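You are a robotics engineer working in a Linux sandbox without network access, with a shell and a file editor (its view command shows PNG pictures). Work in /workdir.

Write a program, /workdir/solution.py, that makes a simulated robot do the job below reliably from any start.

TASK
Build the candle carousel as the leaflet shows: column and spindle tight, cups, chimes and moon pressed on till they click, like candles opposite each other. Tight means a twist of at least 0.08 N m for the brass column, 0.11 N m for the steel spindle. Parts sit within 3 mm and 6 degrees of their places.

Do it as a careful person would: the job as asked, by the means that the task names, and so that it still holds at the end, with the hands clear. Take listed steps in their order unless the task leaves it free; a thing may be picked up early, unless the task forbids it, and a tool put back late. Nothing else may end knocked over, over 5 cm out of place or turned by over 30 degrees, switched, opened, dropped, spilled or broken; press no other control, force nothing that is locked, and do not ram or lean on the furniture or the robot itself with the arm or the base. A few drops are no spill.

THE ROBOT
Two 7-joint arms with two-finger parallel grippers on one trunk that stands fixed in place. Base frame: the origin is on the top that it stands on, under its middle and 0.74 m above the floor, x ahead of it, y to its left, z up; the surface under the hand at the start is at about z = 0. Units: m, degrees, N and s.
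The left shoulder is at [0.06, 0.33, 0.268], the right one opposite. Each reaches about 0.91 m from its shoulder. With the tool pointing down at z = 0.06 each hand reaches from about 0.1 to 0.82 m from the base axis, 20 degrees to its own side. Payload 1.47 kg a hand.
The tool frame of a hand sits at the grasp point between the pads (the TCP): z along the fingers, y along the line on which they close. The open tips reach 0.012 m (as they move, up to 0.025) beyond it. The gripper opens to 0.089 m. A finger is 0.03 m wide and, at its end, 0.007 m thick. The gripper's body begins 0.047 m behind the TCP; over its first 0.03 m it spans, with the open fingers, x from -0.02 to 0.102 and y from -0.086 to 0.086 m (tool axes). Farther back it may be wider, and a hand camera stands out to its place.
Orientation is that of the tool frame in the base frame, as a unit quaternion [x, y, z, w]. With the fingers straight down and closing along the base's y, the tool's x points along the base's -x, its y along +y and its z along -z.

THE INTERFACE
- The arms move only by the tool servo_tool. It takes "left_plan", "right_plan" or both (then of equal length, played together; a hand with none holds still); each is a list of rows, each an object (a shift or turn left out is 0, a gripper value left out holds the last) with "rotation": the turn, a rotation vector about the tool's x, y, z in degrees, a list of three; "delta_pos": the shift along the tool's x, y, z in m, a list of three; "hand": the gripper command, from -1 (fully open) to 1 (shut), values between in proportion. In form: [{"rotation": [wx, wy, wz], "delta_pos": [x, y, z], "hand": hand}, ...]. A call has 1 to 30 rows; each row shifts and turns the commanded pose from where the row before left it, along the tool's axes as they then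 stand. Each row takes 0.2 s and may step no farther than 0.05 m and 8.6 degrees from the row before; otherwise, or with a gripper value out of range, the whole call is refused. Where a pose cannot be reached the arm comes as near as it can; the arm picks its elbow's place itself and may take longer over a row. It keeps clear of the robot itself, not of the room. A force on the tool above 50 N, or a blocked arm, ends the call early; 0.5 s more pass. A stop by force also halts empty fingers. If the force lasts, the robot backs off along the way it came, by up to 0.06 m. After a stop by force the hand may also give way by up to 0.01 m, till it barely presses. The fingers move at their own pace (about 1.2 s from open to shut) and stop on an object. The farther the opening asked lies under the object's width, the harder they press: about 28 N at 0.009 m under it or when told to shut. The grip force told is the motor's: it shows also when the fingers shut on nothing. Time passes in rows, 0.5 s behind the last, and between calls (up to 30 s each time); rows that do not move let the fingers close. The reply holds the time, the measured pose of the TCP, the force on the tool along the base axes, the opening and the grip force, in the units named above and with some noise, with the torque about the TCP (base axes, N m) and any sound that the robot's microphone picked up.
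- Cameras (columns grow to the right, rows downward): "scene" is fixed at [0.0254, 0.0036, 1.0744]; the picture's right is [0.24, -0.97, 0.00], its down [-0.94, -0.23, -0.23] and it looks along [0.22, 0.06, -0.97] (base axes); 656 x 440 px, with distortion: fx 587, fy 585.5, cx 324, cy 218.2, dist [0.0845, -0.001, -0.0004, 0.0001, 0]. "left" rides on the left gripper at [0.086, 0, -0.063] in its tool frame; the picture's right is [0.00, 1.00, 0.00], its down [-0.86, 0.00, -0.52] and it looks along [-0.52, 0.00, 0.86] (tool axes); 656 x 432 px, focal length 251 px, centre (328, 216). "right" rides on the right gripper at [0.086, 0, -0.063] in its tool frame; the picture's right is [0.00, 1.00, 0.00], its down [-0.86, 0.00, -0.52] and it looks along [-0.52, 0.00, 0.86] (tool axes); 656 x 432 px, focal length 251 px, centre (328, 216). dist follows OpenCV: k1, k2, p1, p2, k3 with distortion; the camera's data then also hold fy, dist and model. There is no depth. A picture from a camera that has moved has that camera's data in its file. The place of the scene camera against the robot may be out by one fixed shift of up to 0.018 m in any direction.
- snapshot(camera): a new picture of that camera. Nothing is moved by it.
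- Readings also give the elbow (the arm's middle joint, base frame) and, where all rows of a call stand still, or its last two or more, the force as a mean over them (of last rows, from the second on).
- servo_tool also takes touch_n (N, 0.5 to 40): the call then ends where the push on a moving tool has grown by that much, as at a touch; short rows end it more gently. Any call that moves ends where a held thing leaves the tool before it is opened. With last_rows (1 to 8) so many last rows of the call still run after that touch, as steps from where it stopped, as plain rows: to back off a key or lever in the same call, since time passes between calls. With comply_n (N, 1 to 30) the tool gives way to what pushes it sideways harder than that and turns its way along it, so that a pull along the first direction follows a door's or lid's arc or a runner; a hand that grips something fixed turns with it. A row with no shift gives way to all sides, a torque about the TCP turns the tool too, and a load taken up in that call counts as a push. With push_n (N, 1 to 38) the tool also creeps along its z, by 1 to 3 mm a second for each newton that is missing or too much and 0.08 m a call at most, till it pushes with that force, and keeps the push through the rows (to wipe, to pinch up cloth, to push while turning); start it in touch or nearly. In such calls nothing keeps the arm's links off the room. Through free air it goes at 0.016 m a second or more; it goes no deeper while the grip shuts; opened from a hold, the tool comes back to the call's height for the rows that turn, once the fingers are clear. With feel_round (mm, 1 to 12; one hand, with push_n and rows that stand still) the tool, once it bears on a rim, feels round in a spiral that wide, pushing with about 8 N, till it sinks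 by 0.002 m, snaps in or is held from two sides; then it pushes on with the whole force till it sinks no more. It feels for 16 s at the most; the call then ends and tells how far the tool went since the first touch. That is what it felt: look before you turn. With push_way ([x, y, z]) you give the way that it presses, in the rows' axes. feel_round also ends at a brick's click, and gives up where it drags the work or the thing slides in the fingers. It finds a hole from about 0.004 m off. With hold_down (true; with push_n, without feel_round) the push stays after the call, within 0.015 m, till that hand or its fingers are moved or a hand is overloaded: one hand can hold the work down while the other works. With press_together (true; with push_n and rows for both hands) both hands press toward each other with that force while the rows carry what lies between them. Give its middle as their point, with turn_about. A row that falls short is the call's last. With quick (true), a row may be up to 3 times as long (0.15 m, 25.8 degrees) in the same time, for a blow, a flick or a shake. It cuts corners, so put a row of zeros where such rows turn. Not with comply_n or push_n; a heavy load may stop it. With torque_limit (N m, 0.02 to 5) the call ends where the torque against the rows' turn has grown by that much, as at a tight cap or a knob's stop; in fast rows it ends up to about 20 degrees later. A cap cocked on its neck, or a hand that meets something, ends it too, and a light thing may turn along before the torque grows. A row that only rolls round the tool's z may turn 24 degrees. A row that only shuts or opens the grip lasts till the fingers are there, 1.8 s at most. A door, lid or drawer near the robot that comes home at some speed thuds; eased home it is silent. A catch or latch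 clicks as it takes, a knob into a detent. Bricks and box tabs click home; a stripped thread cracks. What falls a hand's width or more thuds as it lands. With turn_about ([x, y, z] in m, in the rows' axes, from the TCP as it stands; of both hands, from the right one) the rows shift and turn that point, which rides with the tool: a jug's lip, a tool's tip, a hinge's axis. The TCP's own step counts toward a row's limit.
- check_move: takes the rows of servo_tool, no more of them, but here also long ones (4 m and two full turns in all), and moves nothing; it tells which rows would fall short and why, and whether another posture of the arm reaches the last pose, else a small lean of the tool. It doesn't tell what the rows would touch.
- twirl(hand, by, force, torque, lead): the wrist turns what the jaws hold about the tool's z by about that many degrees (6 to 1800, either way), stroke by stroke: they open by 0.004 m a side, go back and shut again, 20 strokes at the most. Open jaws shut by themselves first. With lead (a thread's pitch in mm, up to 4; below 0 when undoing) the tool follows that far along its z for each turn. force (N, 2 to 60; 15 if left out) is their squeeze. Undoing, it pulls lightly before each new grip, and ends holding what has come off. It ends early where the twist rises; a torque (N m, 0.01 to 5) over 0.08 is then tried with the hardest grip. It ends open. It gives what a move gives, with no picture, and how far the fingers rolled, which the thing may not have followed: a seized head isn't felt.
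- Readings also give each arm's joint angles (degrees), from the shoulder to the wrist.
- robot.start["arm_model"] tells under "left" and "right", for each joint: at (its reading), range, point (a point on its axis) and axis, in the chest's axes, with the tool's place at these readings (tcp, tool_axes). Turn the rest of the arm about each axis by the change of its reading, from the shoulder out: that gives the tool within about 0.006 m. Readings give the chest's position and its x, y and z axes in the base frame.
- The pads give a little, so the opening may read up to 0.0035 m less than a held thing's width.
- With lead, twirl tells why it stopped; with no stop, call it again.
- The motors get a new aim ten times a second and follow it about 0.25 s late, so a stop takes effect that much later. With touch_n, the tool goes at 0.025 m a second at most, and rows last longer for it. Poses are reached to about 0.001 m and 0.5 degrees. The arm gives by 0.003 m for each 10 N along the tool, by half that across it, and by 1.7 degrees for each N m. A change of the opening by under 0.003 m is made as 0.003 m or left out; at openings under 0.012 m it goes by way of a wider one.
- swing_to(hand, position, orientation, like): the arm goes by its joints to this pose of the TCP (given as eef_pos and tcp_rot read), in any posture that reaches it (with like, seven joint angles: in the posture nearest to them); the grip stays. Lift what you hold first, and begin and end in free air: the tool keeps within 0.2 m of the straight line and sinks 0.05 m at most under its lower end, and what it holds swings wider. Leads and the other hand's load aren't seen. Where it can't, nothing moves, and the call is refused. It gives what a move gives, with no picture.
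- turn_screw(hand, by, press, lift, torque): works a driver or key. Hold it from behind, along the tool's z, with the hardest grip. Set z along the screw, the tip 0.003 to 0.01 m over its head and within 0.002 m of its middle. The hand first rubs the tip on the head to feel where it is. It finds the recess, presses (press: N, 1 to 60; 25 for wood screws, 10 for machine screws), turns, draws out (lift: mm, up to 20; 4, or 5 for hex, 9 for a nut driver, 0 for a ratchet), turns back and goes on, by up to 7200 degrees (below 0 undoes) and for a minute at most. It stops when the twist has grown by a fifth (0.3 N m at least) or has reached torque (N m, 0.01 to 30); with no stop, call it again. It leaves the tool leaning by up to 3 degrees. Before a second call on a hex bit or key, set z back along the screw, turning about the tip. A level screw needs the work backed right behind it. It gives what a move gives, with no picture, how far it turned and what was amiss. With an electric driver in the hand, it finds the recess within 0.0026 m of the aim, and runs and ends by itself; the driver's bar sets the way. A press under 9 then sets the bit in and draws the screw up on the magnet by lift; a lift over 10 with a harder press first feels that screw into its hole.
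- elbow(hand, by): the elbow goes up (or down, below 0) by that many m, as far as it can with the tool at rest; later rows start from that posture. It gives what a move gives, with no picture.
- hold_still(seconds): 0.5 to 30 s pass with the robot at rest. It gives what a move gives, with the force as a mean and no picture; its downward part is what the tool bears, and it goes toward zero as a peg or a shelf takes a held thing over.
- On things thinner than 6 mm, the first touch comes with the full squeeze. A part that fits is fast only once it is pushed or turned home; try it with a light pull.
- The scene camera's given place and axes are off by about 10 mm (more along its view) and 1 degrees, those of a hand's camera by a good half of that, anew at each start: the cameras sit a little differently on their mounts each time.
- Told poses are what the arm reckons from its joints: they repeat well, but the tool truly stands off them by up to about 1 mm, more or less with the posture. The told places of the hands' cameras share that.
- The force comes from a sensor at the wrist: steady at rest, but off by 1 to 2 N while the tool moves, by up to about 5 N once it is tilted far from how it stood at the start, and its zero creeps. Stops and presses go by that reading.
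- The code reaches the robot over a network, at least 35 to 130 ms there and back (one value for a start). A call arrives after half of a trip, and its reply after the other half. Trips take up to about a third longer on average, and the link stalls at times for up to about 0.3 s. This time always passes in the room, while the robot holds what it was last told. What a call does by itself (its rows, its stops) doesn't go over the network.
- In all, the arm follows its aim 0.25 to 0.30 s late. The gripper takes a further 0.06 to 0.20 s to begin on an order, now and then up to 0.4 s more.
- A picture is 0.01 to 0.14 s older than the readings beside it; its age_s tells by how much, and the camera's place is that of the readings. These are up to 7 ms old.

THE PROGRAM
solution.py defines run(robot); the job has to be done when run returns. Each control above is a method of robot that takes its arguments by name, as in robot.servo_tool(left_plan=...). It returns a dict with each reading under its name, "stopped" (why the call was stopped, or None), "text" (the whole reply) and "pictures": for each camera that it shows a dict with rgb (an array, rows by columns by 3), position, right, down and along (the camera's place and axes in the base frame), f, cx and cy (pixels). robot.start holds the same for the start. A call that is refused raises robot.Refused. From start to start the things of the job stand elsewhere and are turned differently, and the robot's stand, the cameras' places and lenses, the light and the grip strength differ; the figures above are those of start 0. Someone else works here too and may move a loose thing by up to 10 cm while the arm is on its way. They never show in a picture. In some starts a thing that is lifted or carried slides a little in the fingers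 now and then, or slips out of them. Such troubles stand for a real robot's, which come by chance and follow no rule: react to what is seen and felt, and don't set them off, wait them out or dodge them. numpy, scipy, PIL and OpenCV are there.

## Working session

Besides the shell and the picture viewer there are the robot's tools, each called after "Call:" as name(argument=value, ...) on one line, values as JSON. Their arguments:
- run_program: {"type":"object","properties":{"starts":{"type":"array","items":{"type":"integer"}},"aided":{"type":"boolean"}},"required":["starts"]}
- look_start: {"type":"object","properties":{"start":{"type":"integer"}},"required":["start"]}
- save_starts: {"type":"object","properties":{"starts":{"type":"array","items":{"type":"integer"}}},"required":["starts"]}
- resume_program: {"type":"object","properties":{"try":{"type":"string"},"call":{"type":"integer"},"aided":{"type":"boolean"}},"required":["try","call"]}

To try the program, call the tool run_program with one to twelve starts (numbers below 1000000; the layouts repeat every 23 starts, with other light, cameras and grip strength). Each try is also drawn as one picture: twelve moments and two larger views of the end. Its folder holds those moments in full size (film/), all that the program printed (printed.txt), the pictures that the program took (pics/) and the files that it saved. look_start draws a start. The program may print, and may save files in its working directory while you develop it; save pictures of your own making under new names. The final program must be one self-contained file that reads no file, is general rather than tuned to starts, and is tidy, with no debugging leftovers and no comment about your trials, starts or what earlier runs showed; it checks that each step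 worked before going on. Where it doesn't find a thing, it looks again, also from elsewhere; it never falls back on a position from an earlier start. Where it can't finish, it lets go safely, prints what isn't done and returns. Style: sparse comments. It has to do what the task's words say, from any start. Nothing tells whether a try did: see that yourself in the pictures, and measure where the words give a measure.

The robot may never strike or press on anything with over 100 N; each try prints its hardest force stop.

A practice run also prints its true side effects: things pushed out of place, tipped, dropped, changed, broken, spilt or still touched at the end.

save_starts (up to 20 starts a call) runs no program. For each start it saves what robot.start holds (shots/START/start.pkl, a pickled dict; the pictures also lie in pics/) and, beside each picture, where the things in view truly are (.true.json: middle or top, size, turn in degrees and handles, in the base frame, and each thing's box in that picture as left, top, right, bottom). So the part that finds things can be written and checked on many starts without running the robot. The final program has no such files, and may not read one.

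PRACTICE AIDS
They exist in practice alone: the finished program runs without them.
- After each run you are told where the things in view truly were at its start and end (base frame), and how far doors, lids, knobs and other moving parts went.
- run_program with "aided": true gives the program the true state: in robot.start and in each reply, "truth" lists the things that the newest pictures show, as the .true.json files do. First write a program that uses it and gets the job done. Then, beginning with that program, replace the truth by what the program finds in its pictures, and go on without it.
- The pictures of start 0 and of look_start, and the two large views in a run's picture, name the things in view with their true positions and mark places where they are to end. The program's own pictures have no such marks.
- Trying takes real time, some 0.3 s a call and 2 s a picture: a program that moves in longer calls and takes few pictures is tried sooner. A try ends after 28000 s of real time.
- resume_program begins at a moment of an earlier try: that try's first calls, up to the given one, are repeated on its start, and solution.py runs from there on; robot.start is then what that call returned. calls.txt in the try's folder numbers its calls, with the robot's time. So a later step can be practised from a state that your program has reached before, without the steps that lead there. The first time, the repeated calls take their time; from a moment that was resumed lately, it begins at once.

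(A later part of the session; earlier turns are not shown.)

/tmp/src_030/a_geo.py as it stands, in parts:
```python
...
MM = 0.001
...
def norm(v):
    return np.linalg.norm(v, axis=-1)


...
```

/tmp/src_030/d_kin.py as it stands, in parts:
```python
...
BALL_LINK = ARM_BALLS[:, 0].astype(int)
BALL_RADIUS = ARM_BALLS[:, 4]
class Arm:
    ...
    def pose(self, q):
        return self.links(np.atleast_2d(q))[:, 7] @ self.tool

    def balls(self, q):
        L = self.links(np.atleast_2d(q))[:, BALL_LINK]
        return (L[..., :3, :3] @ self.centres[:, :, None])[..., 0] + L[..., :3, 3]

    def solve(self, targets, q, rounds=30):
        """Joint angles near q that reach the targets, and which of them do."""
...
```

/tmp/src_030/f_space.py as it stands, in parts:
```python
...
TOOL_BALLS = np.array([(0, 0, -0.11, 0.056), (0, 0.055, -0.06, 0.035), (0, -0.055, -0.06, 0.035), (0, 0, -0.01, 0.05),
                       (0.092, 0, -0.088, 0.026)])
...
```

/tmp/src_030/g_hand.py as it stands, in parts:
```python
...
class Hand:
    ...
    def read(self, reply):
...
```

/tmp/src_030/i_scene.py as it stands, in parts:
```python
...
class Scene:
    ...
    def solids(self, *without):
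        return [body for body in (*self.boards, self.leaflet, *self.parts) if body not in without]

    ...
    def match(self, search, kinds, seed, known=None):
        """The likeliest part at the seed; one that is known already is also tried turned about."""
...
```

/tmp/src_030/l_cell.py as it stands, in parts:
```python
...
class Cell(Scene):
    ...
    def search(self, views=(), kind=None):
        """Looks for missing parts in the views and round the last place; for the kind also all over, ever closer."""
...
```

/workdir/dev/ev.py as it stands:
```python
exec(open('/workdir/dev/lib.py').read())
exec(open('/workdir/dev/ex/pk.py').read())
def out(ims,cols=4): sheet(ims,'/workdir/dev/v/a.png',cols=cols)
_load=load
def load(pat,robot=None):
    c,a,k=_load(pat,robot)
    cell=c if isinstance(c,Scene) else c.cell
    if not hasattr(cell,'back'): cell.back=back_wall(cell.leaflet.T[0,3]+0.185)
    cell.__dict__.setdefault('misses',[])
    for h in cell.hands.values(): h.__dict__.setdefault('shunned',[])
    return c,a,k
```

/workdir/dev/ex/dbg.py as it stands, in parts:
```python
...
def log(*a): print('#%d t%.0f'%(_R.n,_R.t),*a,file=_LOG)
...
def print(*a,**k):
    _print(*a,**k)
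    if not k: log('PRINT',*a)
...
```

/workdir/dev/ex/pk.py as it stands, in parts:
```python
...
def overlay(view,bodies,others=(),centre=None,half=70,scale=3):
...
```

View /workdir/dev/v/a.png

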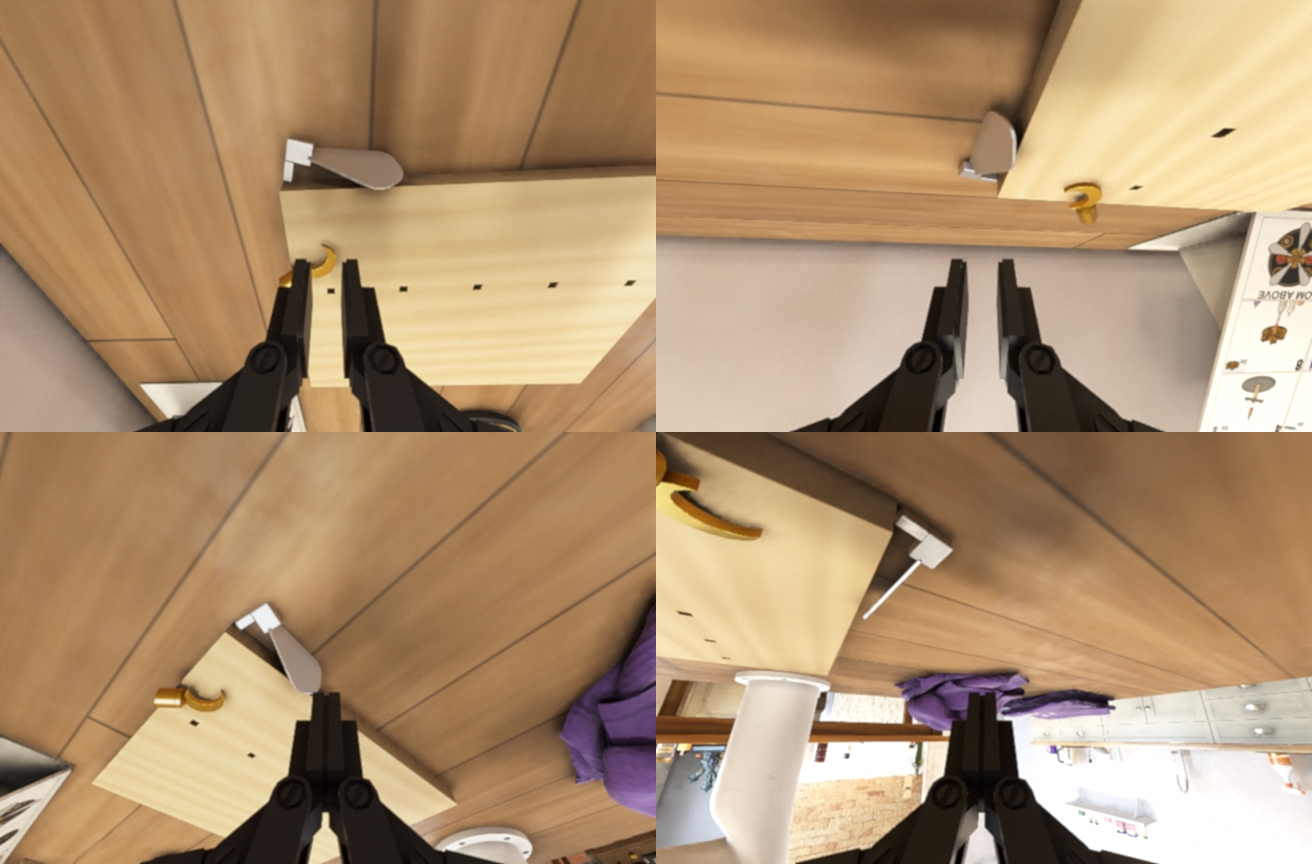

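```bash
cd /workdir; grep -v '  \. ' runs/030_start20/log.txt | awk '/fetch cup/{n++} n>=1' | head -64 | cut -c1-190; grep -v '  \. ' runs/030_start20/log.txt | grep -n -B22 -A30 'the cup slipped' | tail -62 | cut -c1-190
```

```text
#438 t722 > fetch cup
#438 t722 > inspect cup
#439 t728 travel left False cpu 0.6
#449 t745 < inspect 2 views m0.79 -> [462.2 133.2 18.7] y43.4 t0.7 m0.72 moved [-0.7 -0.6 2.1 | -0.1 -1.7 160.7] TRUE d[0.  0.2 0.4] y-91.0 t0 cpu 1.4
#449 t745 > pick left cup
#455 t755 > approach left cup
#458 t758 > lift left
#460 t763 < pick grasp [ 0.  0. 21.] w19.2 fam (0, -1) lean 1 
#460 t763 < fetch left cpu 2.2
#460 t763 > place left
#460 t763 > bring left
#461 t764 < bring TROUBLE the cup slipped out of the fingers
#461 t764 < place TROUBLE the cup slipped out of the fingers
#461 t764 PRINT Trouble: the cup slipped out of the fingers.
#461 t764 > recover
#464 t773 > search
#472 t784 > identify
#472 t784 < identify 4 views, missing [] 
#472 t784 < search [] cpu 1.1
#472 t784 > fetch cup
#472 t784 > inspect cup
#480 t793 < inspect 2 views m0.74 -> [462.6 -14.7 6.1] y-0.7 t56.1 m0.72 moved [0.7 -0.1 1.0 | -0.7 0.2 -63.7] TRUE d[ 0.5 -0.7 -1.2] y-75.0 t56 
#482 t799 > pick right cup
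#486 t820 > approach right cup
#489 t824 > lift right
#491 t828 < pick grasp [ 0.  0. 12.] w32.0 fam None lean 4 
#491 t828 > set_down right
#496 t840 < fetch None cpu 17.4
#496 t840 > fetch cup
#496 t840 > inspect cup
#504 t851 < inspect 2 views m0.83 -> [322.4 136.0 18.6] y29.7 t0.4 m0.72 moved [0.6 0.4 0.7 | 0.0 -1.0 -0.0] TRUE d[0.3 0.1 0.3] y-91.0 t0 
#504 t851 > pick left cup
#510 t866 > approach left cup
#513 t869 > lift left
#515 t874 < pick grasp [ 0.  0. 21.] w19.2 fam (0, -1) lean 0 
#515 t874 < fetch left cpu 1.0
#515 t874 > place left
#515 t874 > bring left
#517 t876 > check_carousel
#517 t876 < check_carousel True [339.3 -150.5 0.0] y79.2 t0.0 0.93/0.94 
#524 t885 > follow_slide left
#524 t885 < follow_slide 2 views slid [0.1 -0.0 -0.1 | -0.2 -0.2 -0.2] 
#524 t885 > measure left base
#524 t885 < measure 0.79 slid [0.2 -0.1 -0.3 | -0.2 -0.4 -0.2] host [339.3 -150.4 -0.8] y79.1 t0.2 0.85 
#524 t885 > insert left base
#547 t914 < insert True left [-0.2  0.2 -0.8] 
#554 t923 > sits cup
#554 t923 < sits True [371.8 -198.4 13.2] y79.1 t0.2 0.79 TRUE d[-0.1 -0.4 -1. ] y-88.0 t0 
#554 t923 > fetch cup
#554 t923 > inspect cup
#565 t952 < inspect 2 views m0.72 -> [202.5 -68.2 5.9] y-7.5 t55.6 m0.69 moved [-1.3 -0.4 -0.9 | -0.5 0.1 -6.7] TRUE d[ 0.4 -0.1 -1.3] y-75.0 t56 
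#567 t958 > pick right cup
#570 t974 > approach right cup
#573 t978 > lift right
#575 t982 < pick grasp [ 0.  0. 12.] w32.0 fam None lean 5 
#575 t982 > set_down right
#580 t993 < fetch None cpu 14.9
#580 t993 > fetch cup
#580 t993 > inspect cup
#587 t1000 < inspect 2 views m0.69 -> [202.8 -68.8 6.1] y-101.8 t56.2 m0.70 moved [-0.6 -0.1 -0.0 | 0.6 0.7 -94.3] TRUE d[ 0.7  0.2 -1.2] y-75.0 t56 
#589 t1005 > pick right cup
#592 t1021 > approach right cup
#595 t1024 > lift right
#597 t1029 < pick grasp [ 0.  0. 12.] w32.0 fam None lean 4 
212-#517 t876 < check_carousel True [339.3 -150.5 0.0] y79.2 t0.0 0.93/0.94 
213-#524 t885 > follow_slide left
214-#524 t885 < follow_slide 2 views slid [0.1 -0.0 -0.1 | -0.2 -0.2 -0.2] 
215-#524 t885 > measure left base
216-#524 t885 < measure 0.79 slid [0.2 -0.1 -0.3 | -0.2 -0.4 -0.2] host [339.3 -150.4 -0.8] y79.1 t0.2 0.85 
--
529-#1271 t2386 < inspect 2 views m0.74 -> [204.3 -68.9 6.3] y152.5 t56.2 m0.73 moved [0.6 0.4 -0.0 | 0.0 0.1 -13.8] TRUE d[ 0.7 -0.3 -1.1] y-83.0 t56 
530-#1273 t2392 > pick right cup
531-#1276 t2406 > approach right cup
532-#1279 t2409 > lift right
533-#1281 t2414 < pick grasp [ 0.  0. 12.] w32.0 fam None lean 4 
534-#1281 t2414 > set_down right
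535-#1286 t2425 < fetch None cpu 11.9
536-#1286 t2425 > fetch cup
537-#1286 t2425 > inspect cup
538-#1294 t2435 < inspect 2 views m0.73 -> [204.0 -69.1 6.0] y-149.0 t56.0 m0.73 moved [0.9 0.5 -0.1 | 0.2 -0.0 58.3] TRUE d[ 0.4 -0.6 -1.3] y-83.0 t56 
539-#1296 t2440 > pick right cup
540-#1299 t2454 > approach right cup
541-#1302 t2458 > lift right
542-#1304 t2462 < pick grasp [ 0.  0. 12.] w32.0 fam None lean 4 
543-#1304 t2462 > set_down right
544-#1309 t2473 < fetch None cpu 11.7
545-#1309 t2473 > fetch cup
546-#1309 t2473 > inspect cup
547-#1316 t2481 < inspect 2 views m0.73 -> [204.3 -69.3 6.0] y-149.2 t56.0 m0.71 moved [0.5 -0.1 -0.1 | 0.1 0.1 0.0] TRUE d[ 0.7 -0.8 -1.4] y-83.0 t56 
548-#1318 t2486 > pick right cup
549-#1322 t2500 > approach right cup
550-#1325 t2504 > lift right
551:#1326 t2507 < lift TROUBLE the cup slipped out of the fingers
552:#1326 t2507 < pick TROUBLE the cup slipped out of the fingers
553:#1326 t2507 < fetch TROUBLE the cup slipped out of the fingers
554:#1326 t2507 PRINT Trouble: the cup slipped out of the fingers.
555-#1326 t2507 > recover
556-#1328 t2510 > search
557-#1338 t2523 > identify
558-#1338 t2523 < identify 4 views, missing [] 
559-#1338 t2523 < search [] cpu 1.8
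560-#1338 t2523 > fetch cup
561-#1338 t2523 > inspect cup
562-#1346 t2535 < inspect 2 views m0.74 -> [198.6 -72.7 -1.0] y129.1 t0.1 m0.72 moved [-0.3 0.5 0.7 | 1.3 0.2 -0.0] TRUE d[ 0.6 -0.8 -1.2] y-92.0 t0 
563-#1346 t2535 > pick right cup
564-#1351 t2540 > approach right cup
565-#1354 t2545 > lift right
566-#1356 t2549 < pick grasp [ 0.  0. 21.] w19.2 fam (0, -1) lean 1 
567-#1356 t2549 < fetch right cpu 1.1
568-#1356 t2549 > place right
569-#1356 t2549 > bring right
570-#1358 t2552 > check_carousel
571-#1358 t2552 < check_carousel True [339.0 -151.3 -0.0] y79.4 t0.0 0.94/0.95 
572-#1364 t2559 > follow_slide right
573-#1364 t2559 < follow_slide 2 views slid [0.1 -0.3 -0.4 | -0.0 -0.0 -0.2] 
574-#1364 t2559 > measure right base
575-#1364 t2559 < measure 0.72 slid [0.1 -0.5 -0.1 | -0.3 -0.1 -0.1] host [339.5 -151.6 -0.6] y79.4 t0.1 0.82 
576-#1364 t2559 > insert right base
577-#1377 t2576 < insert True left [-0.1  0.1 -0.2] 
578-#1384 t2584 > sits cup
579-#1384 t2584 < sits True [291.6 -184.4 13.4] y79.4 t0.1 0.72 TRUE d[ 0.6 -1.4 -0.9] y115.0 t0 
580-#1384 t2584 > fetch purple candle
581-#1384 t2584 > inspect purple candle
582-#1392 t2593 < inspect 2 views m0.88 -> [393.5 209.9 4.5] y9.7 t0.2 m0.83 moved [-0.4 1.2 1.9 | 0.2 -0.1 0.0] TRUE d[-0.4 -0.2  7.2] y-91.0 t0 
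583-#1392 t2593 > pick left purple candle
584-#1398 t2604 > approach left purple candle
```

```bash
cd /workdir; n=$(grep -n "PRINT Trouble: the cup didn't click" runs/030_start21/log.txt | cut -d: -f1); sed -n "$((n-58)),$((n+1))p" runs/030_start21/log.txt | cut -c1-170; grep -v '  \. ' runs/030_start21/log.txt | sed -n "/didn't click/,/fetch purple/p" | grep '<' | cut -c1-170 | head -50
```

```text
#603 t993 < follow_slide 2 views slid [1.4 3.0 0.6 | 10.2 -5.1 0.1] cpu 2.6
#603 t993 > measure left base
#603 t993 < measure 0.59 slid [0.6 1.1 0.5 | 8.5 -4.7 0.1] host [356.7 57.5 -0.1] y-5.1 t0.0 0.82 
#603 t993 > insert left base
#604 t997   . servo l [401.5  95.6  65.7] F [-0.6  0.1 -0.8] Mz 0.04 o 19.4 
#605 t999   . servo l [401.1  94.9  62.1] F [-0.3  0.9 -0.4] Mz 0.04 o 19.1  !! stopped in row 5 (left hand): TOUCH; 
#606 t1000   . servo l [401.3  94.6  62.3] F [-0.9  0.7  2.3] Mz 0.04 o 19.1 
#607 t1001   . servo l [401.3  94.6  62.3] F [-0.8  0.3  3.8] Mz 0.04 o 19.1 
#608 t1002   . servo l [401.4  94.5  62.3] F [-3.   1.7  7.3] Mz 0.04 o 19.1 
#609 t1004   . servo l [401.4  94.7  62.3] F [-4.   0.6 10.6] Mz 0.04 o 19.1 
#610 t1005   . servo l [400.8  94.7  62.9] F [-0.6  0.3 -0.8] Mz 0.03 o 19.1 
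#611 t1006   . servo l [401.3  94.5  65.9] F [-0.6  0.1 -0.6] Mz 0.04 o 19.1 
#612 t1007   . servo l [401.3  94.5  65.7] F [-0.6  0.1 -0.6] Mz 0.04 o 19.1 
#613 t1008   . servo l [401.1  94.7  62.3] F [-1.   0.5  0.2] Mz 0.05 o 19.1  !! stopped in row 5 (left hand): TOUCH; 
#614 t1010   . servo l [401.2  94.7  62.3] F [-1.8  0.7  2.6] Mz 0.05 o 19.1 
#615 t1011   . servo l [401.2  94.7  62.3] F [-2.8  1.3  5. ] Mz 0.05 o 19.1 
#616 t1012   . servo l [401.1  94.7  62.3] F [-2.4  0.8  6.2] Mz 0.05 o 19.1 
#617 t1013   . servo l [401.1  94.7  62.3] F [-4.1  1.7 10.6] Mz 0.05 o 19.1 
#618 t1015   . servo l [401.   94.8  62.3] F [-1.1  0.2  0.3] Mz 0.04 o 19.1 
#619 t1016   . servo l [401.4  94.6  65.5] F [-0.6  0.1 -0.7] Mz 0.04 o 19.1 
#620 t1017   . servo l [401.2  96.1  65.2] F [-0.6  0.2 -0.7] Mz 0.03 o 19.1 
#621 t1019   . servo l [401.2  96.4  60.6] F [-0.6  0.2 -0.7] Mz 0.03 o 19.1  !! stopped in row 6 (left hand): TOUCH; 
#622 t1020   . servo l [400.9  96.1  60.2] F [-0.6  2.2  1.8] Mz 0.04 o 19.1 
#623 t1021   . servo l [401.   96.1  57.9] F [-0.2  1.2 -0.7] Mz 0.04 o 19.1 
#624 t1022   . servo l [400.8  96.3  56.6] F [-0.6  1.1 -0.2] Mz 0.04 o 19.1 
#625 t1023   . servo l [400.9  96.4  55.6] F [-0.3  0.3  0. ] Mz 0.04 o 19.1 
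#626 t1025   . servo l [401.   96.4  55.5] F [-1.3  0.5  2.7] Mz 0.03 o 19.1 
#627 t1026   . servo l [401.   96.3  55.4] F [-2.2  1.   5. ] Mz 0.03 o 19.1 
#628 t1027   . servo l [401.1  96.1  54.7] F [-2.5  1.3  5.9] Mz 0.03 o 19.1 
#629 t1028   . servo l [401.1  96.   54.4] F [-3.4  3.3  9.5] Mz 0.03 o 19.1 
#630 t1029   . servo l [401.2  95.9  55.4] F [-1.4  0.4  2.8] Mz 0.03 o 19.1 
#631 t1031   . servo l [401.2  95.9  54.6] F [-2.5  1.2  5.7] Mz 0.03 o 19.1 
#632 t1032   . servo l [401.2  95.8  54.5] F [-4.2  2.1  9.6] Mz 0.03 o 19.1 
#633 t1033   . servo l [401.1  95.9  54.5] F [-3.9  1.6 11.2] Mz 0.04 o 19.1 
#634 t1034   . servo l [401.1  95.8  54.3] F [-5.7  2.6 15.6] Mz 0.04 o 19.1 
#635 t1035   . servo l [401.   95.8  54.2] F [-6.1  2.6 19.3] Mz 0.03 o 19.1 
#636 t1037   . servo l [401.   95.8  54.2] F [-5.4  2.  20.6] Mz 0.04 o 19.1 
#637 t1038   . servo l [400.8  95.9  54. ] F [-5.5  3.6 24.5] Mz 0.04 o 19.1 
#638 t1039   . servo l [400.9  95.9  54. ] F [-7.5  3.  28.9] Mz 0.03 o 19.1 
#639 t1040   . servo l [400.8  95.9  53.9] F [-6.3  3.7 30.2] Mz 0.03 o 19.1 
#640 t1041   . servo l [400.7  95.9  53.8] F [-6.8  3.6 33.9] Mz 0.03 o 19.1 
#641 t1043   . servo l [400.6  95.9  53.7] F [-7.3  3.6 37.7] Mz 0.04 o 19.1 
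#642 t1044   . servo l [400.6  95.9  53.6] F [-7.5  3.3 41.1] Mz 0.03 o 19.1 
#643 t1045   . servo l [400.6  95.8  53.6] F [-6.6  2.7 39.2] Mz 0.03 o 19.1 
#644 t1046   . servo l [400.6  95.8  53.5] F [-5.5  2.1 36.5] Mz 0.03 o 19.1 
#645 t1048   . servo l [400.7  95.7  53.3] F [-4.5  1.5 34.2] Mz 0.04 o 19.1 
#646 t1049   . servo l [400.6  95.7  53.3] F [-3.6  1.1 31.9] Mz 0.04 o 19.1 
#647 t1050   . servo l [400.6  95.7  53.3] F [-2.5  0.7 29.4] Mz 0.04 o 19.1 
#648 t1051   . servo l [400.6  95.7  53.3] F [-1.4  0.1 27. ] Mz 0.03 o 19.1 
#649 t1052   . servo l [400.6  95.7  53.3] F [-0.3 -0.4 24.5] Mz 0.04 o 19.1 
#650 t1054   . servo l [400.5  95.7  53.3] F [ 0.7 -0.9 22.1] Mz 0.02 o 19.1 
#651 t1055   . servo l [400.5  95.7  53.3] F [ 1.8 -1.4 19.7] Mz 0.03 o 19.1 
#652 t1056   . servo l [400.5  95.7  53.3] F [ 2.9 -1.9 17.2] Mz 0.03 o 19.1 
#653 t1057   . servo l [400.5  95.7  53.3] F [ 3.9 -2.5 14.8] Mz 0.03 o 19.1 
#654 t1058   . servo l [400.5  95.7  53.3] F [ 5.  -3.1 12.4] Mz 0.04 o 19.1 
#655 t1060   . servo l [400.4  95.7  53.4] F [ 6.1 -3.6 10. ] Mz 0.04 o 19.1 
#655 t1060 < insert TROUBLE the cup didn't click
#655 t1060 < place TROUBLE the cup didn't click
#655 t1060 PRINT Trouble: the cup didn't click.
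#655 t1060 > recover
#655 t1060 < insert TROUBLE the cup didn't click
#655 t1060 < place TROUBLE the cup didn't click
#664 t1085 < search [] 
#671 t1094 < inspect 2 views m0.74 -> [340.4 298.0 18.1] y24.9 t1.3 m0.77 moved [-0.8 -1.8 -0.9 | -0.8 0.9 0.0] TRUE d[ 0.5  0.3 -0.1] y-165.0 t0 
#681 t1115 < pick grasp [ 0.  0. 21.] w19.2 fam (0, -1) lean 0 
#681 t1115 < fetch left 
#683 t1120 < check_carousel True [353.8 59.0 -0.0] y-4.9 t0.0 0.93/0.88 
#688 t1126 < follow_slide 2 views slid [0.3 0.3 0.4 | 0.0 -0.0 -0.1] cpu 3.2
#688 t1126 < measure 0.68 slid [0.1 0.2 0.4 | 0.2 -0.3 -0.1] host [353.7 58.6 -0.6] y-4.9 t0.0 0.81 
#715 t1162 < insert False left [ 0.6 -0.2 15.8] 
#720 t1170 < follow_slide 2 views slid [0.1 0.2 0.4 | 0.2 -0.3 -0.1] 
#720 t1170 < measure 0.78 slid [0.2 0.0 0.4 | -0.5 -0.2 -0.1] host [353.6 58.4 -0.8] y-4.8 t0.1 0.80 
#746 t1202 < insert False left [ 0.2  0.8 15.1] 
#751 t1210 < follow_slide 2 views slid [0.2 0.0 0.4 | -0.5 -0.2 -0.1] cpu 3.4
#751 t1210 < measure 0.68 slid [0.2 0.1 0.4 | -0.4 0.1 -0.1] host [353.7 58.8 -0.8] y-4.7 t0.1 0.81 
#777 t1245 < insert False left [-0.2 -0.5 16. ] 
#782 t1253 < follow_slide 2 views slid [0.2 0.1 0.4 | -0.4 0.1 -0.1] 
#782 t1253 < measure 0.77 slid [0.3 0.1 0.2 | -0.7 0.1 -0.1] host [353.8 58.6 -0.8] y-4.7 t0.1 0.80 
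#808 t1285 < insert False left [-0.1 -0.3 15.5] 
#813 t1293 < follow_slide 2 views slid [3.4 3.4 0.3 | 8.3 -8.3 0.0] cpu 3.9
#813 t1293 < measure 0.71 slid [3.4 3.4 0.1 | 8.3 -8.0 0.0] host [353.6 58.2 -0.7] y-4.7 t0.1 0.83 
#817 t1306 < check_carousel True [353.9 58.2 -0.0] y-4.5 t0.0 0.94/0.95 
#824 t1318 < follow_slide 2 views slid [3.4 3.4 0.1 | 8.3 -8.0 0.0] cpu 3.0
#824 t1318 < measure 0.50 slid [1.9 1.5 0.4 | 6.5 -7.2 -0.0] host [353.9 58.6 -0.2] y-4.6 t0.0 0.80 
#850 t1352 < insert False left [ 0.  -0.9 16.1] 
#850 t1352 < place TROUBLE the cup didn't go in
#860 t1378 < search [] 
#867 t1388 < inspect 2 views m0.77 -> [340.5 297.5 18.4] y47.5 t1.0 m0.75 moved [-1.5 -2.2 -0.3 | -0.9 0.6 7.3] TRUE d[ 0.4 -0.2  0.1] y-148.0 t0 
#876 t1400 < pick grasp [ 0.  0. 21.] w19.2 fam (0, -1) lean 0 
#876 t1400 < fetch left cpu 1.2
#878 t1405 < check_carousel True [353.7 58.8 -0.0] y-4.5 t0.0 0.94/0.89 
#883 t1411 < follow_slide 2 views slid [0.3 0.1 0.1 | -0.2 -0.0 -0.0] cpu 3.3
#883 t1411 < measure 0.69 slid [-0.0 -0.0 -0.3 | -0.3 0.2 -0.0] host [353.9 58.5 -0.6] y-4.4 t0.0 0.79 
#920 t1460 < insert True left [-1.7  1.5 -0.8] 
#926 t1467 < sits True [397.9 96.2 13.3] y-4.4 t0.0 0.38 TRUE d[ 1.9 -1.8 -0.9] y43.0 t0 
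```

```bash
cd /workdir; grep -v '  \. ' runs/030_start21/log.txt | awk '/fetch cup/{n++} n>=4' | head -14 | cut -c1-170; grep 'check_carousel T' runs/030_start21/log.txt | cut -c1-90 | head -20; sed -n '/^#883 t1411 > insert/,/^#920/p' runs/030_start21/log.txt | cut -c1-120 | head -24;  cat > /tmp/w.py <<'E'
exec(open('/workdir/dev/ev.py').read())
ims=[]
for n in (603,688,883):
    c,a,k=load('030_start21/ev/%04d_insert.pkl'%n); c2,a2,k2=load('030_start21/ev/%04d_measure.pkl'%n)
    h=a[0]
    for v in a2[1]: ims.append(overlay(v,[h.held,c.base],c.solids(h.held,c.base),half=60,scale=4))
out(ims,3)
E
python3 /tmp/w.py
```

```text
#569 t940 > fetch cup
#569 t940 > inspect cup
#576 t948 < inspect 2 views m0.83 -> [411.6 338.4 18.1] y95.8 t0.2 m0.74 moved [-0.0 -0.3 1.2 | 0.1 1.2 0.0] TRUE d[-0.4 -0.6 -0.1] y-90.0 t0 
#576 t948 > pick left cup
#580 t952 > approach left cup
#583 t955 > lift left
#585 t960 < pick grasp [ 0.  0. 21.] w19.2 fam (0, -1) lean 1 
#585 t960 < fetch left 
#585 t960 > place left
#585 t960 > bring left
#587 t963 > check_carousel
#587 t963 < check_carousel True [356.8 57.7 -0.0] y-5.1 t0.0 0.96/0.89 
#592 t969 > follow_slide left
#592 t969 < follow_slide 2 views slid [1.8 3.5 0.1 | 10.1 -5.3 0.1] cpu 3.1
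#108 t211 < check_carousel True [357.1 56.9 0.0] y-4.7 t0.0 0.95/1.00 
#191 t363 < check_carousel True [356.3 58.3 0.0] y-4.8 t0.0 0.82/1.00 
#225 t416 < check_carousel True [356.7 57.3 -0.0] y-4.9 t0.0 0.93/1.00 
#327 t606 < check_carousel True [356.1 58.5 0.0] y-4.9 t0.0 0.84/1.00 
#383 t682 < check_carousel True [355.6 58.1 0.0] y-5.0 t0.0 0.77/1.00 
#443 t772 < check_carousel True [356.8 57.1 -0.0] y-5.0 t0.0 0.94/0.89 
#491 t838 < check_carousel True [356.2 57.5 -0.0] y-5.2 t0.0 0.95/0.89 
#538 t898 < check_carousel True [356.4 57.0 -0.0] y-5.1 t0.0 0.94/0.89 
#587 t963 < check_carousel True [356.8 57.7 -0.0] y-5.1 t0.0 0.96/0.89 
#596 t981 < check_carousel True [356.7 57.2 0.0] y-5.0 t0.0 0.96/0.96 
#683 t1120 < check_carousel True [353.8 59.0 -0.0] y-4.9 t0.0 0.93/0.88 
#817 t1306 < check_carousel True [353.9 58.2 -0.0] y-4.5 t0.0 0.94/0.95 
#878 t1405 < check_carousel True [353.7 58.8 -0.0] y-4.5 t0.0 0.94/0.89 
#954 t1515 < check_carousel True [354.0 58.2 0.0] y-4.4 t0.0 0.94/0.66 
#987 t1559 < check_carousel True [354.1 58.8 -0.0] y-4.4 t0.0 0.94/0.65 
#1020 t1602 < check_carousel True [353.8 58.4 -0.0] y-4.4 t0.0 0.95/0.65 
#1058 t1655 < check_carousel True [353.8 58.7 0.0] y-4.4 t0.0 0.93/0.75 
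#1092 t1704 < check_carousel True [353.0 59.7 0.0] y-4.4 t0.0 0.82/1.00 
#1144 t1792 < check_carousel True [353.4 58.5 0.0] y-4.4 t0.0 0.92/1.00 
#1200 t1898 < check_carousel True [353.4 58.3 0.0] y-4.3 t0.0 0.88/1.00 
#883 t1411 > insert left base
#884 t1416   . servo l [398.1 101.4  65.4] F [-0.5  0.5 -0.7] Mz 0.01 o 19.4 
#885 t1417   . servo l [398.5 101.   61.9] F [-0.6  0.6  0.1] Mz 0.01 o 19.4  !! stopped in row 5 (left hand): TOUCH; 
#886 t1419   . servo l [398.5 101.   61.9] F [-1.3  1.2  2.6] Mz 0.00 o 19.4 
#887 t1420   . servo l [398.4 101.   61.9] F [-0.9  0.9  4. ] Mz 0.01 o 19.4 
#888 t1421   . servo l [398.5 101.   61.9] F [-1.6  1.4  6.3] Mz 0.00 o 19.4 
#889 t1422   . servo l [398.5 101.   61.9] F [-2.5  2.   8.6] Mz 0.00 o 19.4 
#890 t1423   . servo l [398.7 100.9  61.6] F [-3.8  0.9 12.2] Mz 0.00 o 19.4 
#891 t1425   . servo l [398.7 100.8  61.6] F [-0.4  0.6  0.4] Mz 0.02 o 19.4 
#892 t1426   . servo l [398.4 101.   65. ] F [-0.3  0.5 -0.7] Mz 0.01 o 19.4 
#893 t1427   . servo l [398.5 101.   64.8] F [-0.3  0.5 -0.7] Mz 0.01 o 19.4 
#894 t1428   . servo l [399.  100.7  61.7] F [-0.8  0.8  0.5] Mz 0.01 o 19.4  !! stopped in row 5 (left hand): TOUCH; 
#895 t1430   . servo l [398.7 101.6  61.9] F [-1.4 -0.6  2.4] Mz 0.02 o 19.4 
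#896 t1431   . servo l [398.8 101.5  61.9] F [-2.4  0.9  5.2] Mz 0.01 o 19.4 
#897 t1432   . servo l [398.9 101.5  61.9] F [-3.4  1.6  7.7] Mz 0.00 o 19.4 
#898 t1433   . servo l [398.8 101.5  61.9] F [-2.9  1.2  9. ] Mz 0.01 o 19.4 
#899 t1434   . servo l [398.9 101.4  61.9] F [-4.4  2.2 13.5] Mz -0.01 o 19.4 
#900 t1436   . servo l [398.7 101.2  62.2] F [-0.5  0.4 -0.5] Mz 0.01 o 19.4 
#901 t1437   . servo l [398.9 101.6  65.6] F [-0.4  0.5 -0.8] Mz 0.01 o 19.4 
#902 t1438   . servo l [398.  101.7  65.2] F [-0.4  0.6 -0.7] Mz 0.01 o 19.4 
#903 t1439   . servo l [397.9 102.1  61.1] F [-0.8  0.8 -0.2] Mz 0.01 o 19.4  !! stopped in row 5 (left hand): TOUCH; 
#904 t1440   . servo l [397.9 102.1  61.1] F [-1.6  1.4  2.4] Mz 0.01 o 19.4 
#905 t1442   . servo l [398.  102.1  61.1] F [-2.5  2.   4.8] Mz 0.00 o 19.4 
#906 t1443   . servo l [397.  102.5  57.8] F [-0.8  0.8 -0.3] Mz 0.02 o 19.4 
```

View /workdir/dev/v/a.png

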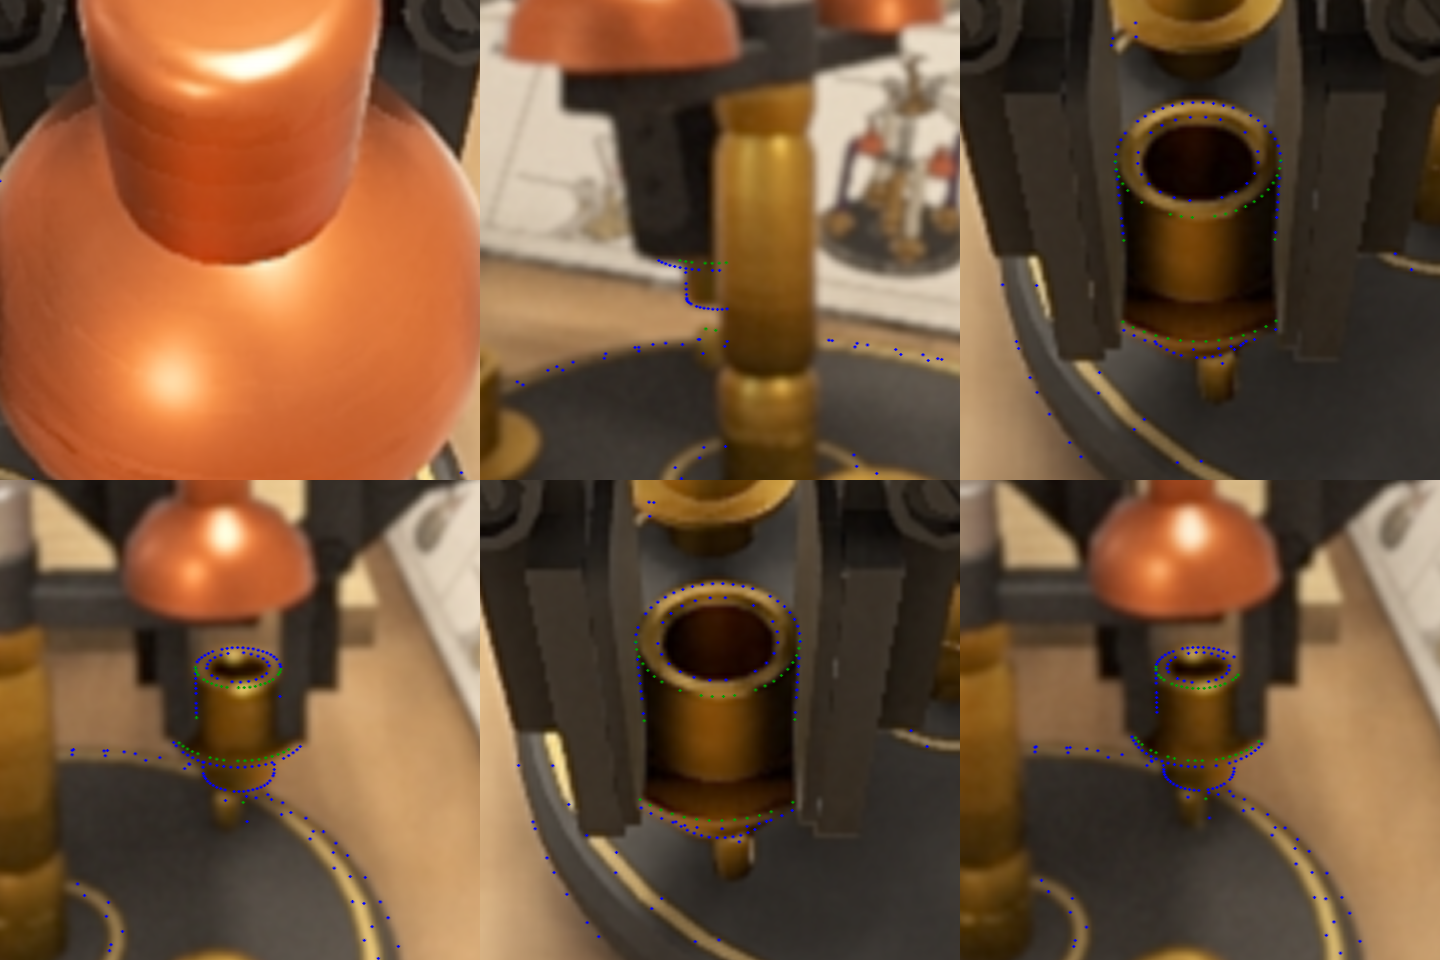

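```bash
cd /workdir; grep -B9 -A1 'TROUBLE the right hand fell' runs/030_start3/log.txt | grep -v '^--' | cut -c1-330 | awk '!s[$0]++' | head -40; echo ======; grep -B16 -A3 'TROUBLE the right hand was stopped' runs/030_start14/log.txt | cut -c1-220 | awk '!s[$0]++' | head -30; echo =====; grep -B9 'approach TROUBLE the fingers met' runs/030_start14/log.txt | cut -c1-200
```

```text
#960 t1502   . swing r [ 199.1 -295.   100.6] F [ 0.1 -1.1 -0.3] Mz -0.01 o 13.9 q [ 64 -30 -35 164 156 -44  -9] off 1
#961 t1502   . snap right
#961 t1502 < inspect 2 views m0.55 -> [195.9 -310.0 3.5] y-151.0 t91.7 m0.55 moved [0.2 -0.2 -0.5 | -2.8 0.3 0.7] TRUE d[-0.6  0.2 -0.3] y-139.0 t90 cpu 1.5
#962 t1505   . swing r [ 601.2 -176.6  427.1] F [1.  0.1 0. ] Mz 0.05 o 13.9 q [ 29 -15 -16 125  78  26  69] off 1
#963 t1508   . swing r [ 520.  -360.4  419.7] F [ 0.2 -1.2 -0.1] Mz -0.01 o 13.9 q [  4   0  -7  86   0  95 146] off 7
#963 t1508 > drag right vane
#964 t1514   . servo r [ 519.6 -359.6  419.6] F [ 0.2 -1.2 -0.3] Mz -0.01 o 0.0 
#965 t1520   . swing r [ 187.2 -334.4  100.1] F [ 0.2 -1.  -0.1] Mz -0.03 o 0.0 q [  49  -35  -33  167  154  -46 -141] off 2
#966 t1521   . servo r [ 187.3 -334.6   85.2] F [ 0.2 -1.3 -0.1] Mz -0.02 o 0.0  !! right hand out of reach, approached as far as the arm can: row 2 (row 2: the arm would meet the robot's body; short by 0.017 m and 0.0 degrees)
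#966 t1521 < drag TROUBLE the right hand fell short of its aim
#966 t1521 < fetch TROUBLE the right hand fell short of its aim
#966 t1521 PRINT Trouble: the right hand fell short of its aim.
#973 t1540   . swing r [ 202.5 -308.9  104.3] F [-0.8 -1.2 -1.6] Mz -0.04 o 0.0 q [ 12 -19  12 160  -7  77 -13] off 1
#974 t1540   . snap right
#974 t1540 < inspect 2 views m0.55 -> [195.8 -309.6 3.1] y-150.2 t89.8 m0.63 moved [-0.2 0.3 -0.3 | 2.1 -0.7 -0.3] TRUE d[-0.4  0.2 -0.5] y-139.0 t90 
#975 t1545   . swing r [ 520.2 -359.9  419.9] F [ 0.  -1.1 -0.2] Mz -0.01 o 0.0 q [ -8   0   4  86   0  95 146] off 4
#975 t1545 > drag right vane
#976 t1550   . servo r [ 520.1 -359.6  420. ] F [ 0.1 -1.2 -0.3] Mz -0.01 o 0.0 
#977 t1553   . swing r [ 593.2 -174.9  430.6] F [0.8 0.1 0.3] Mz 0.05 o 0.0 q [ 26 -17 -13 126  78  25 114] off 2
#978 t1555   . swing r [ 185.1 -300.   100.2] F [ 0.3 -1.2  0.1] Mz -0.01 o 0.0 q [ 60 -32 -30 166 158 -45  80] off 3
#979 t1556   . servo r [ 186.1 -299.9   44.9] F [ 0.  -1.3 -0.2] Mz -0.01 o 0.0  !! right hand out of reach, approached as far as the arm can: row 4 (row 4: the arm would meet the robot's body; short by 0.007 m and 0.0 degrees)
#979 t1556 < drag TROUBLE the right hand fell short of its aim
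#979 t1556 < fetch TROUBLE the right hand fell short of its aim
#979 t1556 PRINT Trouble: the right hand fell short of its aim.
======
#949 t1444   . servo r [ 109.4 -479.4  105.1] F [ 0.6 -0.3  0.9] Mz 0.05 o 14.1 
#950 t1445   . swing r [  85.4 -492.1  118.7] F [ 0.7 -0.3  1. ] Mz 0.05 o 14.1 q [-116  -36   -8  171   26   75   -8] off 0
#951 t1446   . servo r [  85.5 -492.    59.6] F [ 0.6 -0.2  1.2] Mz 0.04 o 14.1 
#952 t1446   . snap right
#952 t1446 > approach right vane
#953 t1447   . servo r [  88.4 -490.7   56.2] F [ 0.6 -0.3  0.9] Mz 0.05 o 14.1 
#954 t1448   . servo r [ 105.1 -487.8   37.4] F [ 0.8 -0.1  0.8] Mz 0.04 o 14.1 
#955 t1450   . servo r [ 105.1 -487.8   37.4] F [ 0.7 -0.2  0.8] Mz 0.05 o 1.5 
#955 t1450 > lift right
#956 t1452   . servo r [ 104.9 -487.9   54.4] F [0.6 0.  0.7] Mz 0.02 o 1.5 
#957 t1454   . servo r [ 105.5 -487.8  117.7] F [ 0.7 -0.1  0.6] Mz 0.03 o 0.0  !! stopped in row 3 (right hand): the held thing left the tool; =
#957 t1454 < pick TROUBLE the vane slipped out of the fingers
#957 t1454 < fetch TROUBLE the vane slipped out of the fingers
#957 t1454 PRINT Trouble: the vane slipped out of the fingers.
#957 t1454 > recover
#958 t1455   . swing r [ 105.6 -487.8  117.6] F [ 0.7 -0.2  0.8] Mz 0.05 o 0.0 q [-114  -40   -7  174   29   75   -6] off 154 !! stopped (right hand): the held thing left the tool; =
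#958 t1455 < recover TROUBLE the right hand was stopped: stopped (right hand): the held thing left the tool; the commanded pose is now the measured one
#958 t1455 PRINT Trouble: the right hand was stopped: stopped (right hand): the held thing left the tool; the commanded pose is now the measured one.
#958 t1455 > recover
#959 t1459   . swing r [ 300.  -319.9  300.1] F [ 0.4 -0.1  0.6] Mz 0.01 o 0.0 q [ -5 -48   5 144   4  85 148] off 1
=====
#1093 t1683   . servo l [ 372.9 -168.   240.1] F [-0.9  0.4  0. ] Mz 0.09 o 14.1 
#1094 t1683   . snap left
#1094 t1683 > follow_slide right
#1094 t1683 < follow_slide 2 views slid [0.0 -0.1 -0.1 | -0.0 -0.0 -0.1] cpu 3.2
#1095 t1687   . servo l [ 375.1 -180.3  215.4] F [-0.3  0.6  0. ] Mz 0.03 o 14.1 
#1096 t1687   . snap left
#1096 t1687 > approach left moon
#1097 t1688   . servo l [ 375.6 -179.9  215.9] F [-0.3  0.3  0.2] Mz 0.05 o 14.1 
#1098 t1690   . servo l [ 375.1 -191.3  203.5] F [ 0.1 -2.5  0.7] Mz 0.02 o 13.7  !! stopped in row 5 (left hand): TOUCH; 
#1098 t1690 < approach TROUBLE the fingers met something on their way to the moon
```

```bash
cd /workdir; cat > /tmp/w.py <<'E'
exec(open('/workdir/dev/ev.py').read())
import re
c,a,k=load('030_start3/ev/0966_fetch.pkl') if glob.glob('/workdir/runs/030_start3/ev/0966_fetch.pkl') else load('030_start3/ev/096*_fetch.pkl')
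def gaps(h,q):
    q=np.atleast_2d(q); balls=h.arm.balls(q); T=h.arm.pose(q)
    tool=TOOL_BALLS[:,:3]@T[:,:3,:3].transpose(0,2,1)+T[:,None,:3,3]; o=[]
    for far,radii,last in ((tool,TOOL_BALLS[:,3],4),(balls[:,26:],BALL_RADIUS[26:],2)):
        near=BALL_LINK<=last; g=(norm(far[:,:,None]-balls[:,None,near])-BALL_RADIUS[near]-radii[None,:,None])[0]; o.append((round(g.min()*1000),)+tuple(int(x) for x in np.unravel_index(g.argmin(),g.shape)))
    return o
R=[]
for d in sorted(glob.glob('/workdir/runs/029_*')+glob.glob('/workdir/runs/030_*')):
    cur={}
    for l in open(d+'/log.txt'):
        m=re.match(r'#\d+ t\d+   \. (swing|servo) (.) \[([^\]]*)\]',l)
        if not m: continue
        h=c.hands['left' if m.group(2)=='l' else 'right']; p=np.array(m.group(3).split(),float)*MM
        if m.group(1)=='swing':
            q=np.array(re.search(r'q \[([^\]]*)\]',l).group(1).split(),float); cur[h]=q; 
        elif h in cur and (norm(p[:2]-h.arm.shoulder[:2])<0.2 or 'out of reach' in l):
            T=h.arm.pose(cur[h])[0]; T[:3,3]=p; q,ok=h.arm.solve(T,cur[h][None]); q=q[0]
            g=gaps(h,q); R.append((g,'out of reach' in l,d[-11:],p*1000,q))
for r in R:
    if r[1]: print('BAD',r[0],r[2],r[3],r[4].round())
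for i in (0,1):
    seen=set()
    for r in sorted([r for r in R if not r[1]],key=lambda r:r[0][i][0]):
        key=(r[2],tuple((r[4]/20).round()))
        if key not in seen and len(seen)<7: seen.add(key); print('ok',r[0],r[2],r[3],r[4].round())
E
python3 /tmp/w.py
```

```text
BAD [(11, 4, 3), (48, 7, 6)] /029_start2 [ 185.7 -264.4   55.5] [ 80. -19. -42. 165. 157. -31.  -4.]
BAD [(10, 4, 4), (45, 8, 6)] /029_start2 [ 185.1 -264.7   84.6] [ 62. -22. -26. 164. 165. -38. -14.]
BAD [(19, 0, 4), (30, 8, 6)] /030_start3 [ 187.3 -334.6   85.2] [  50.  -32.  -34.  168.  153.  -42. -140.]
BAD [(13, 4, 3), (35, 7, 6)] /030_start3 [ 186.1 -299.9   44.9] [ 64. -18. -38. 168. 157. -28.  78.]
ok [(7, 1, 8), (50, 9, 8)] /029_start6 [246.1 292.6 164.8] [ -44.  -30.   40.  149. -158.  -56.   60.]
ok [(9, 1, 8), (31, 9, 8)] /029_start5 [ 212.3 -254.7  149.3] [ -24.  -31.   35.  155. -158.  -54.  -74.]
ok [(9, 4, 8), (65, 9, 8)] 030_start18 [240.7 335.1 164.8] [ -37.  -25.   24.  150. -166.  -54.   33.]
ok [(10, 4, 8), (11, 9, 8)] 029_start15 [ 205.8 -390.4  101.2] [ -76.  -28.   39.  161. -155.  -44.    9.]
ok [(11, 4, 3), (48, 7, 6)] /029_start2 [ 185.8 -264.7   55.5] [ 80. -19. -43. 165. 157. -31.  -4.]
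ok [(12, 1, 3), (51, 9, 6)] /029_start5 [ 187.6 -251.2  108.5] [ 81. -31. -34. 163. 156. -45. -39.]
ok [(12, 1, 4), (57, 9, 6)] /029_start5 [ 187.9 -251.4  149.6] [ 80. -37. -31. 159. 158. -55. -40.]
ok [(14, 4, 8), (11, 9, 8)] 029_start15 [ 205.9 -390.4   97.5] [ -76.  -27.   40.  161. -155.  -43.    9.]
ok [(25, 4, 2), (20, 1, 6)] 029_start16 [  32.9 -141.8   34.1] [ 54. -23.  26. 176.  51.  48. 123.]
ok [(51, 0, 8), (23, 1, 7)] 029_start16 [227.9 257.4 115.8] [-11. -73.  42. 176.  41.  76.  21.]
ok [(24, 0, 8), (23, 9, 8)] 029_start16 [198.7 433.3 101.8] [ -93.  -24.   43.  158. -156.  -43.  153.]
ok [(26, 4, 3), (23, 1, 6)] 029_start16 [  32.3 -141.6   50.8] [ 54. -29.  25. 176.  48.  54. 126.]
ok [(23, 0, 8), (23, 9, 8)] /029_start5 [ 212.4 -254.8  104.9] [ -26.  -25.   40.  158. -157.  -43.  -73.]
ok [(66, 2, 3), (25, 1, 7)] 030_start14 [247.6 276.7 101.1] [-14. -62.  40. 177.  39.  64.  28.]
```

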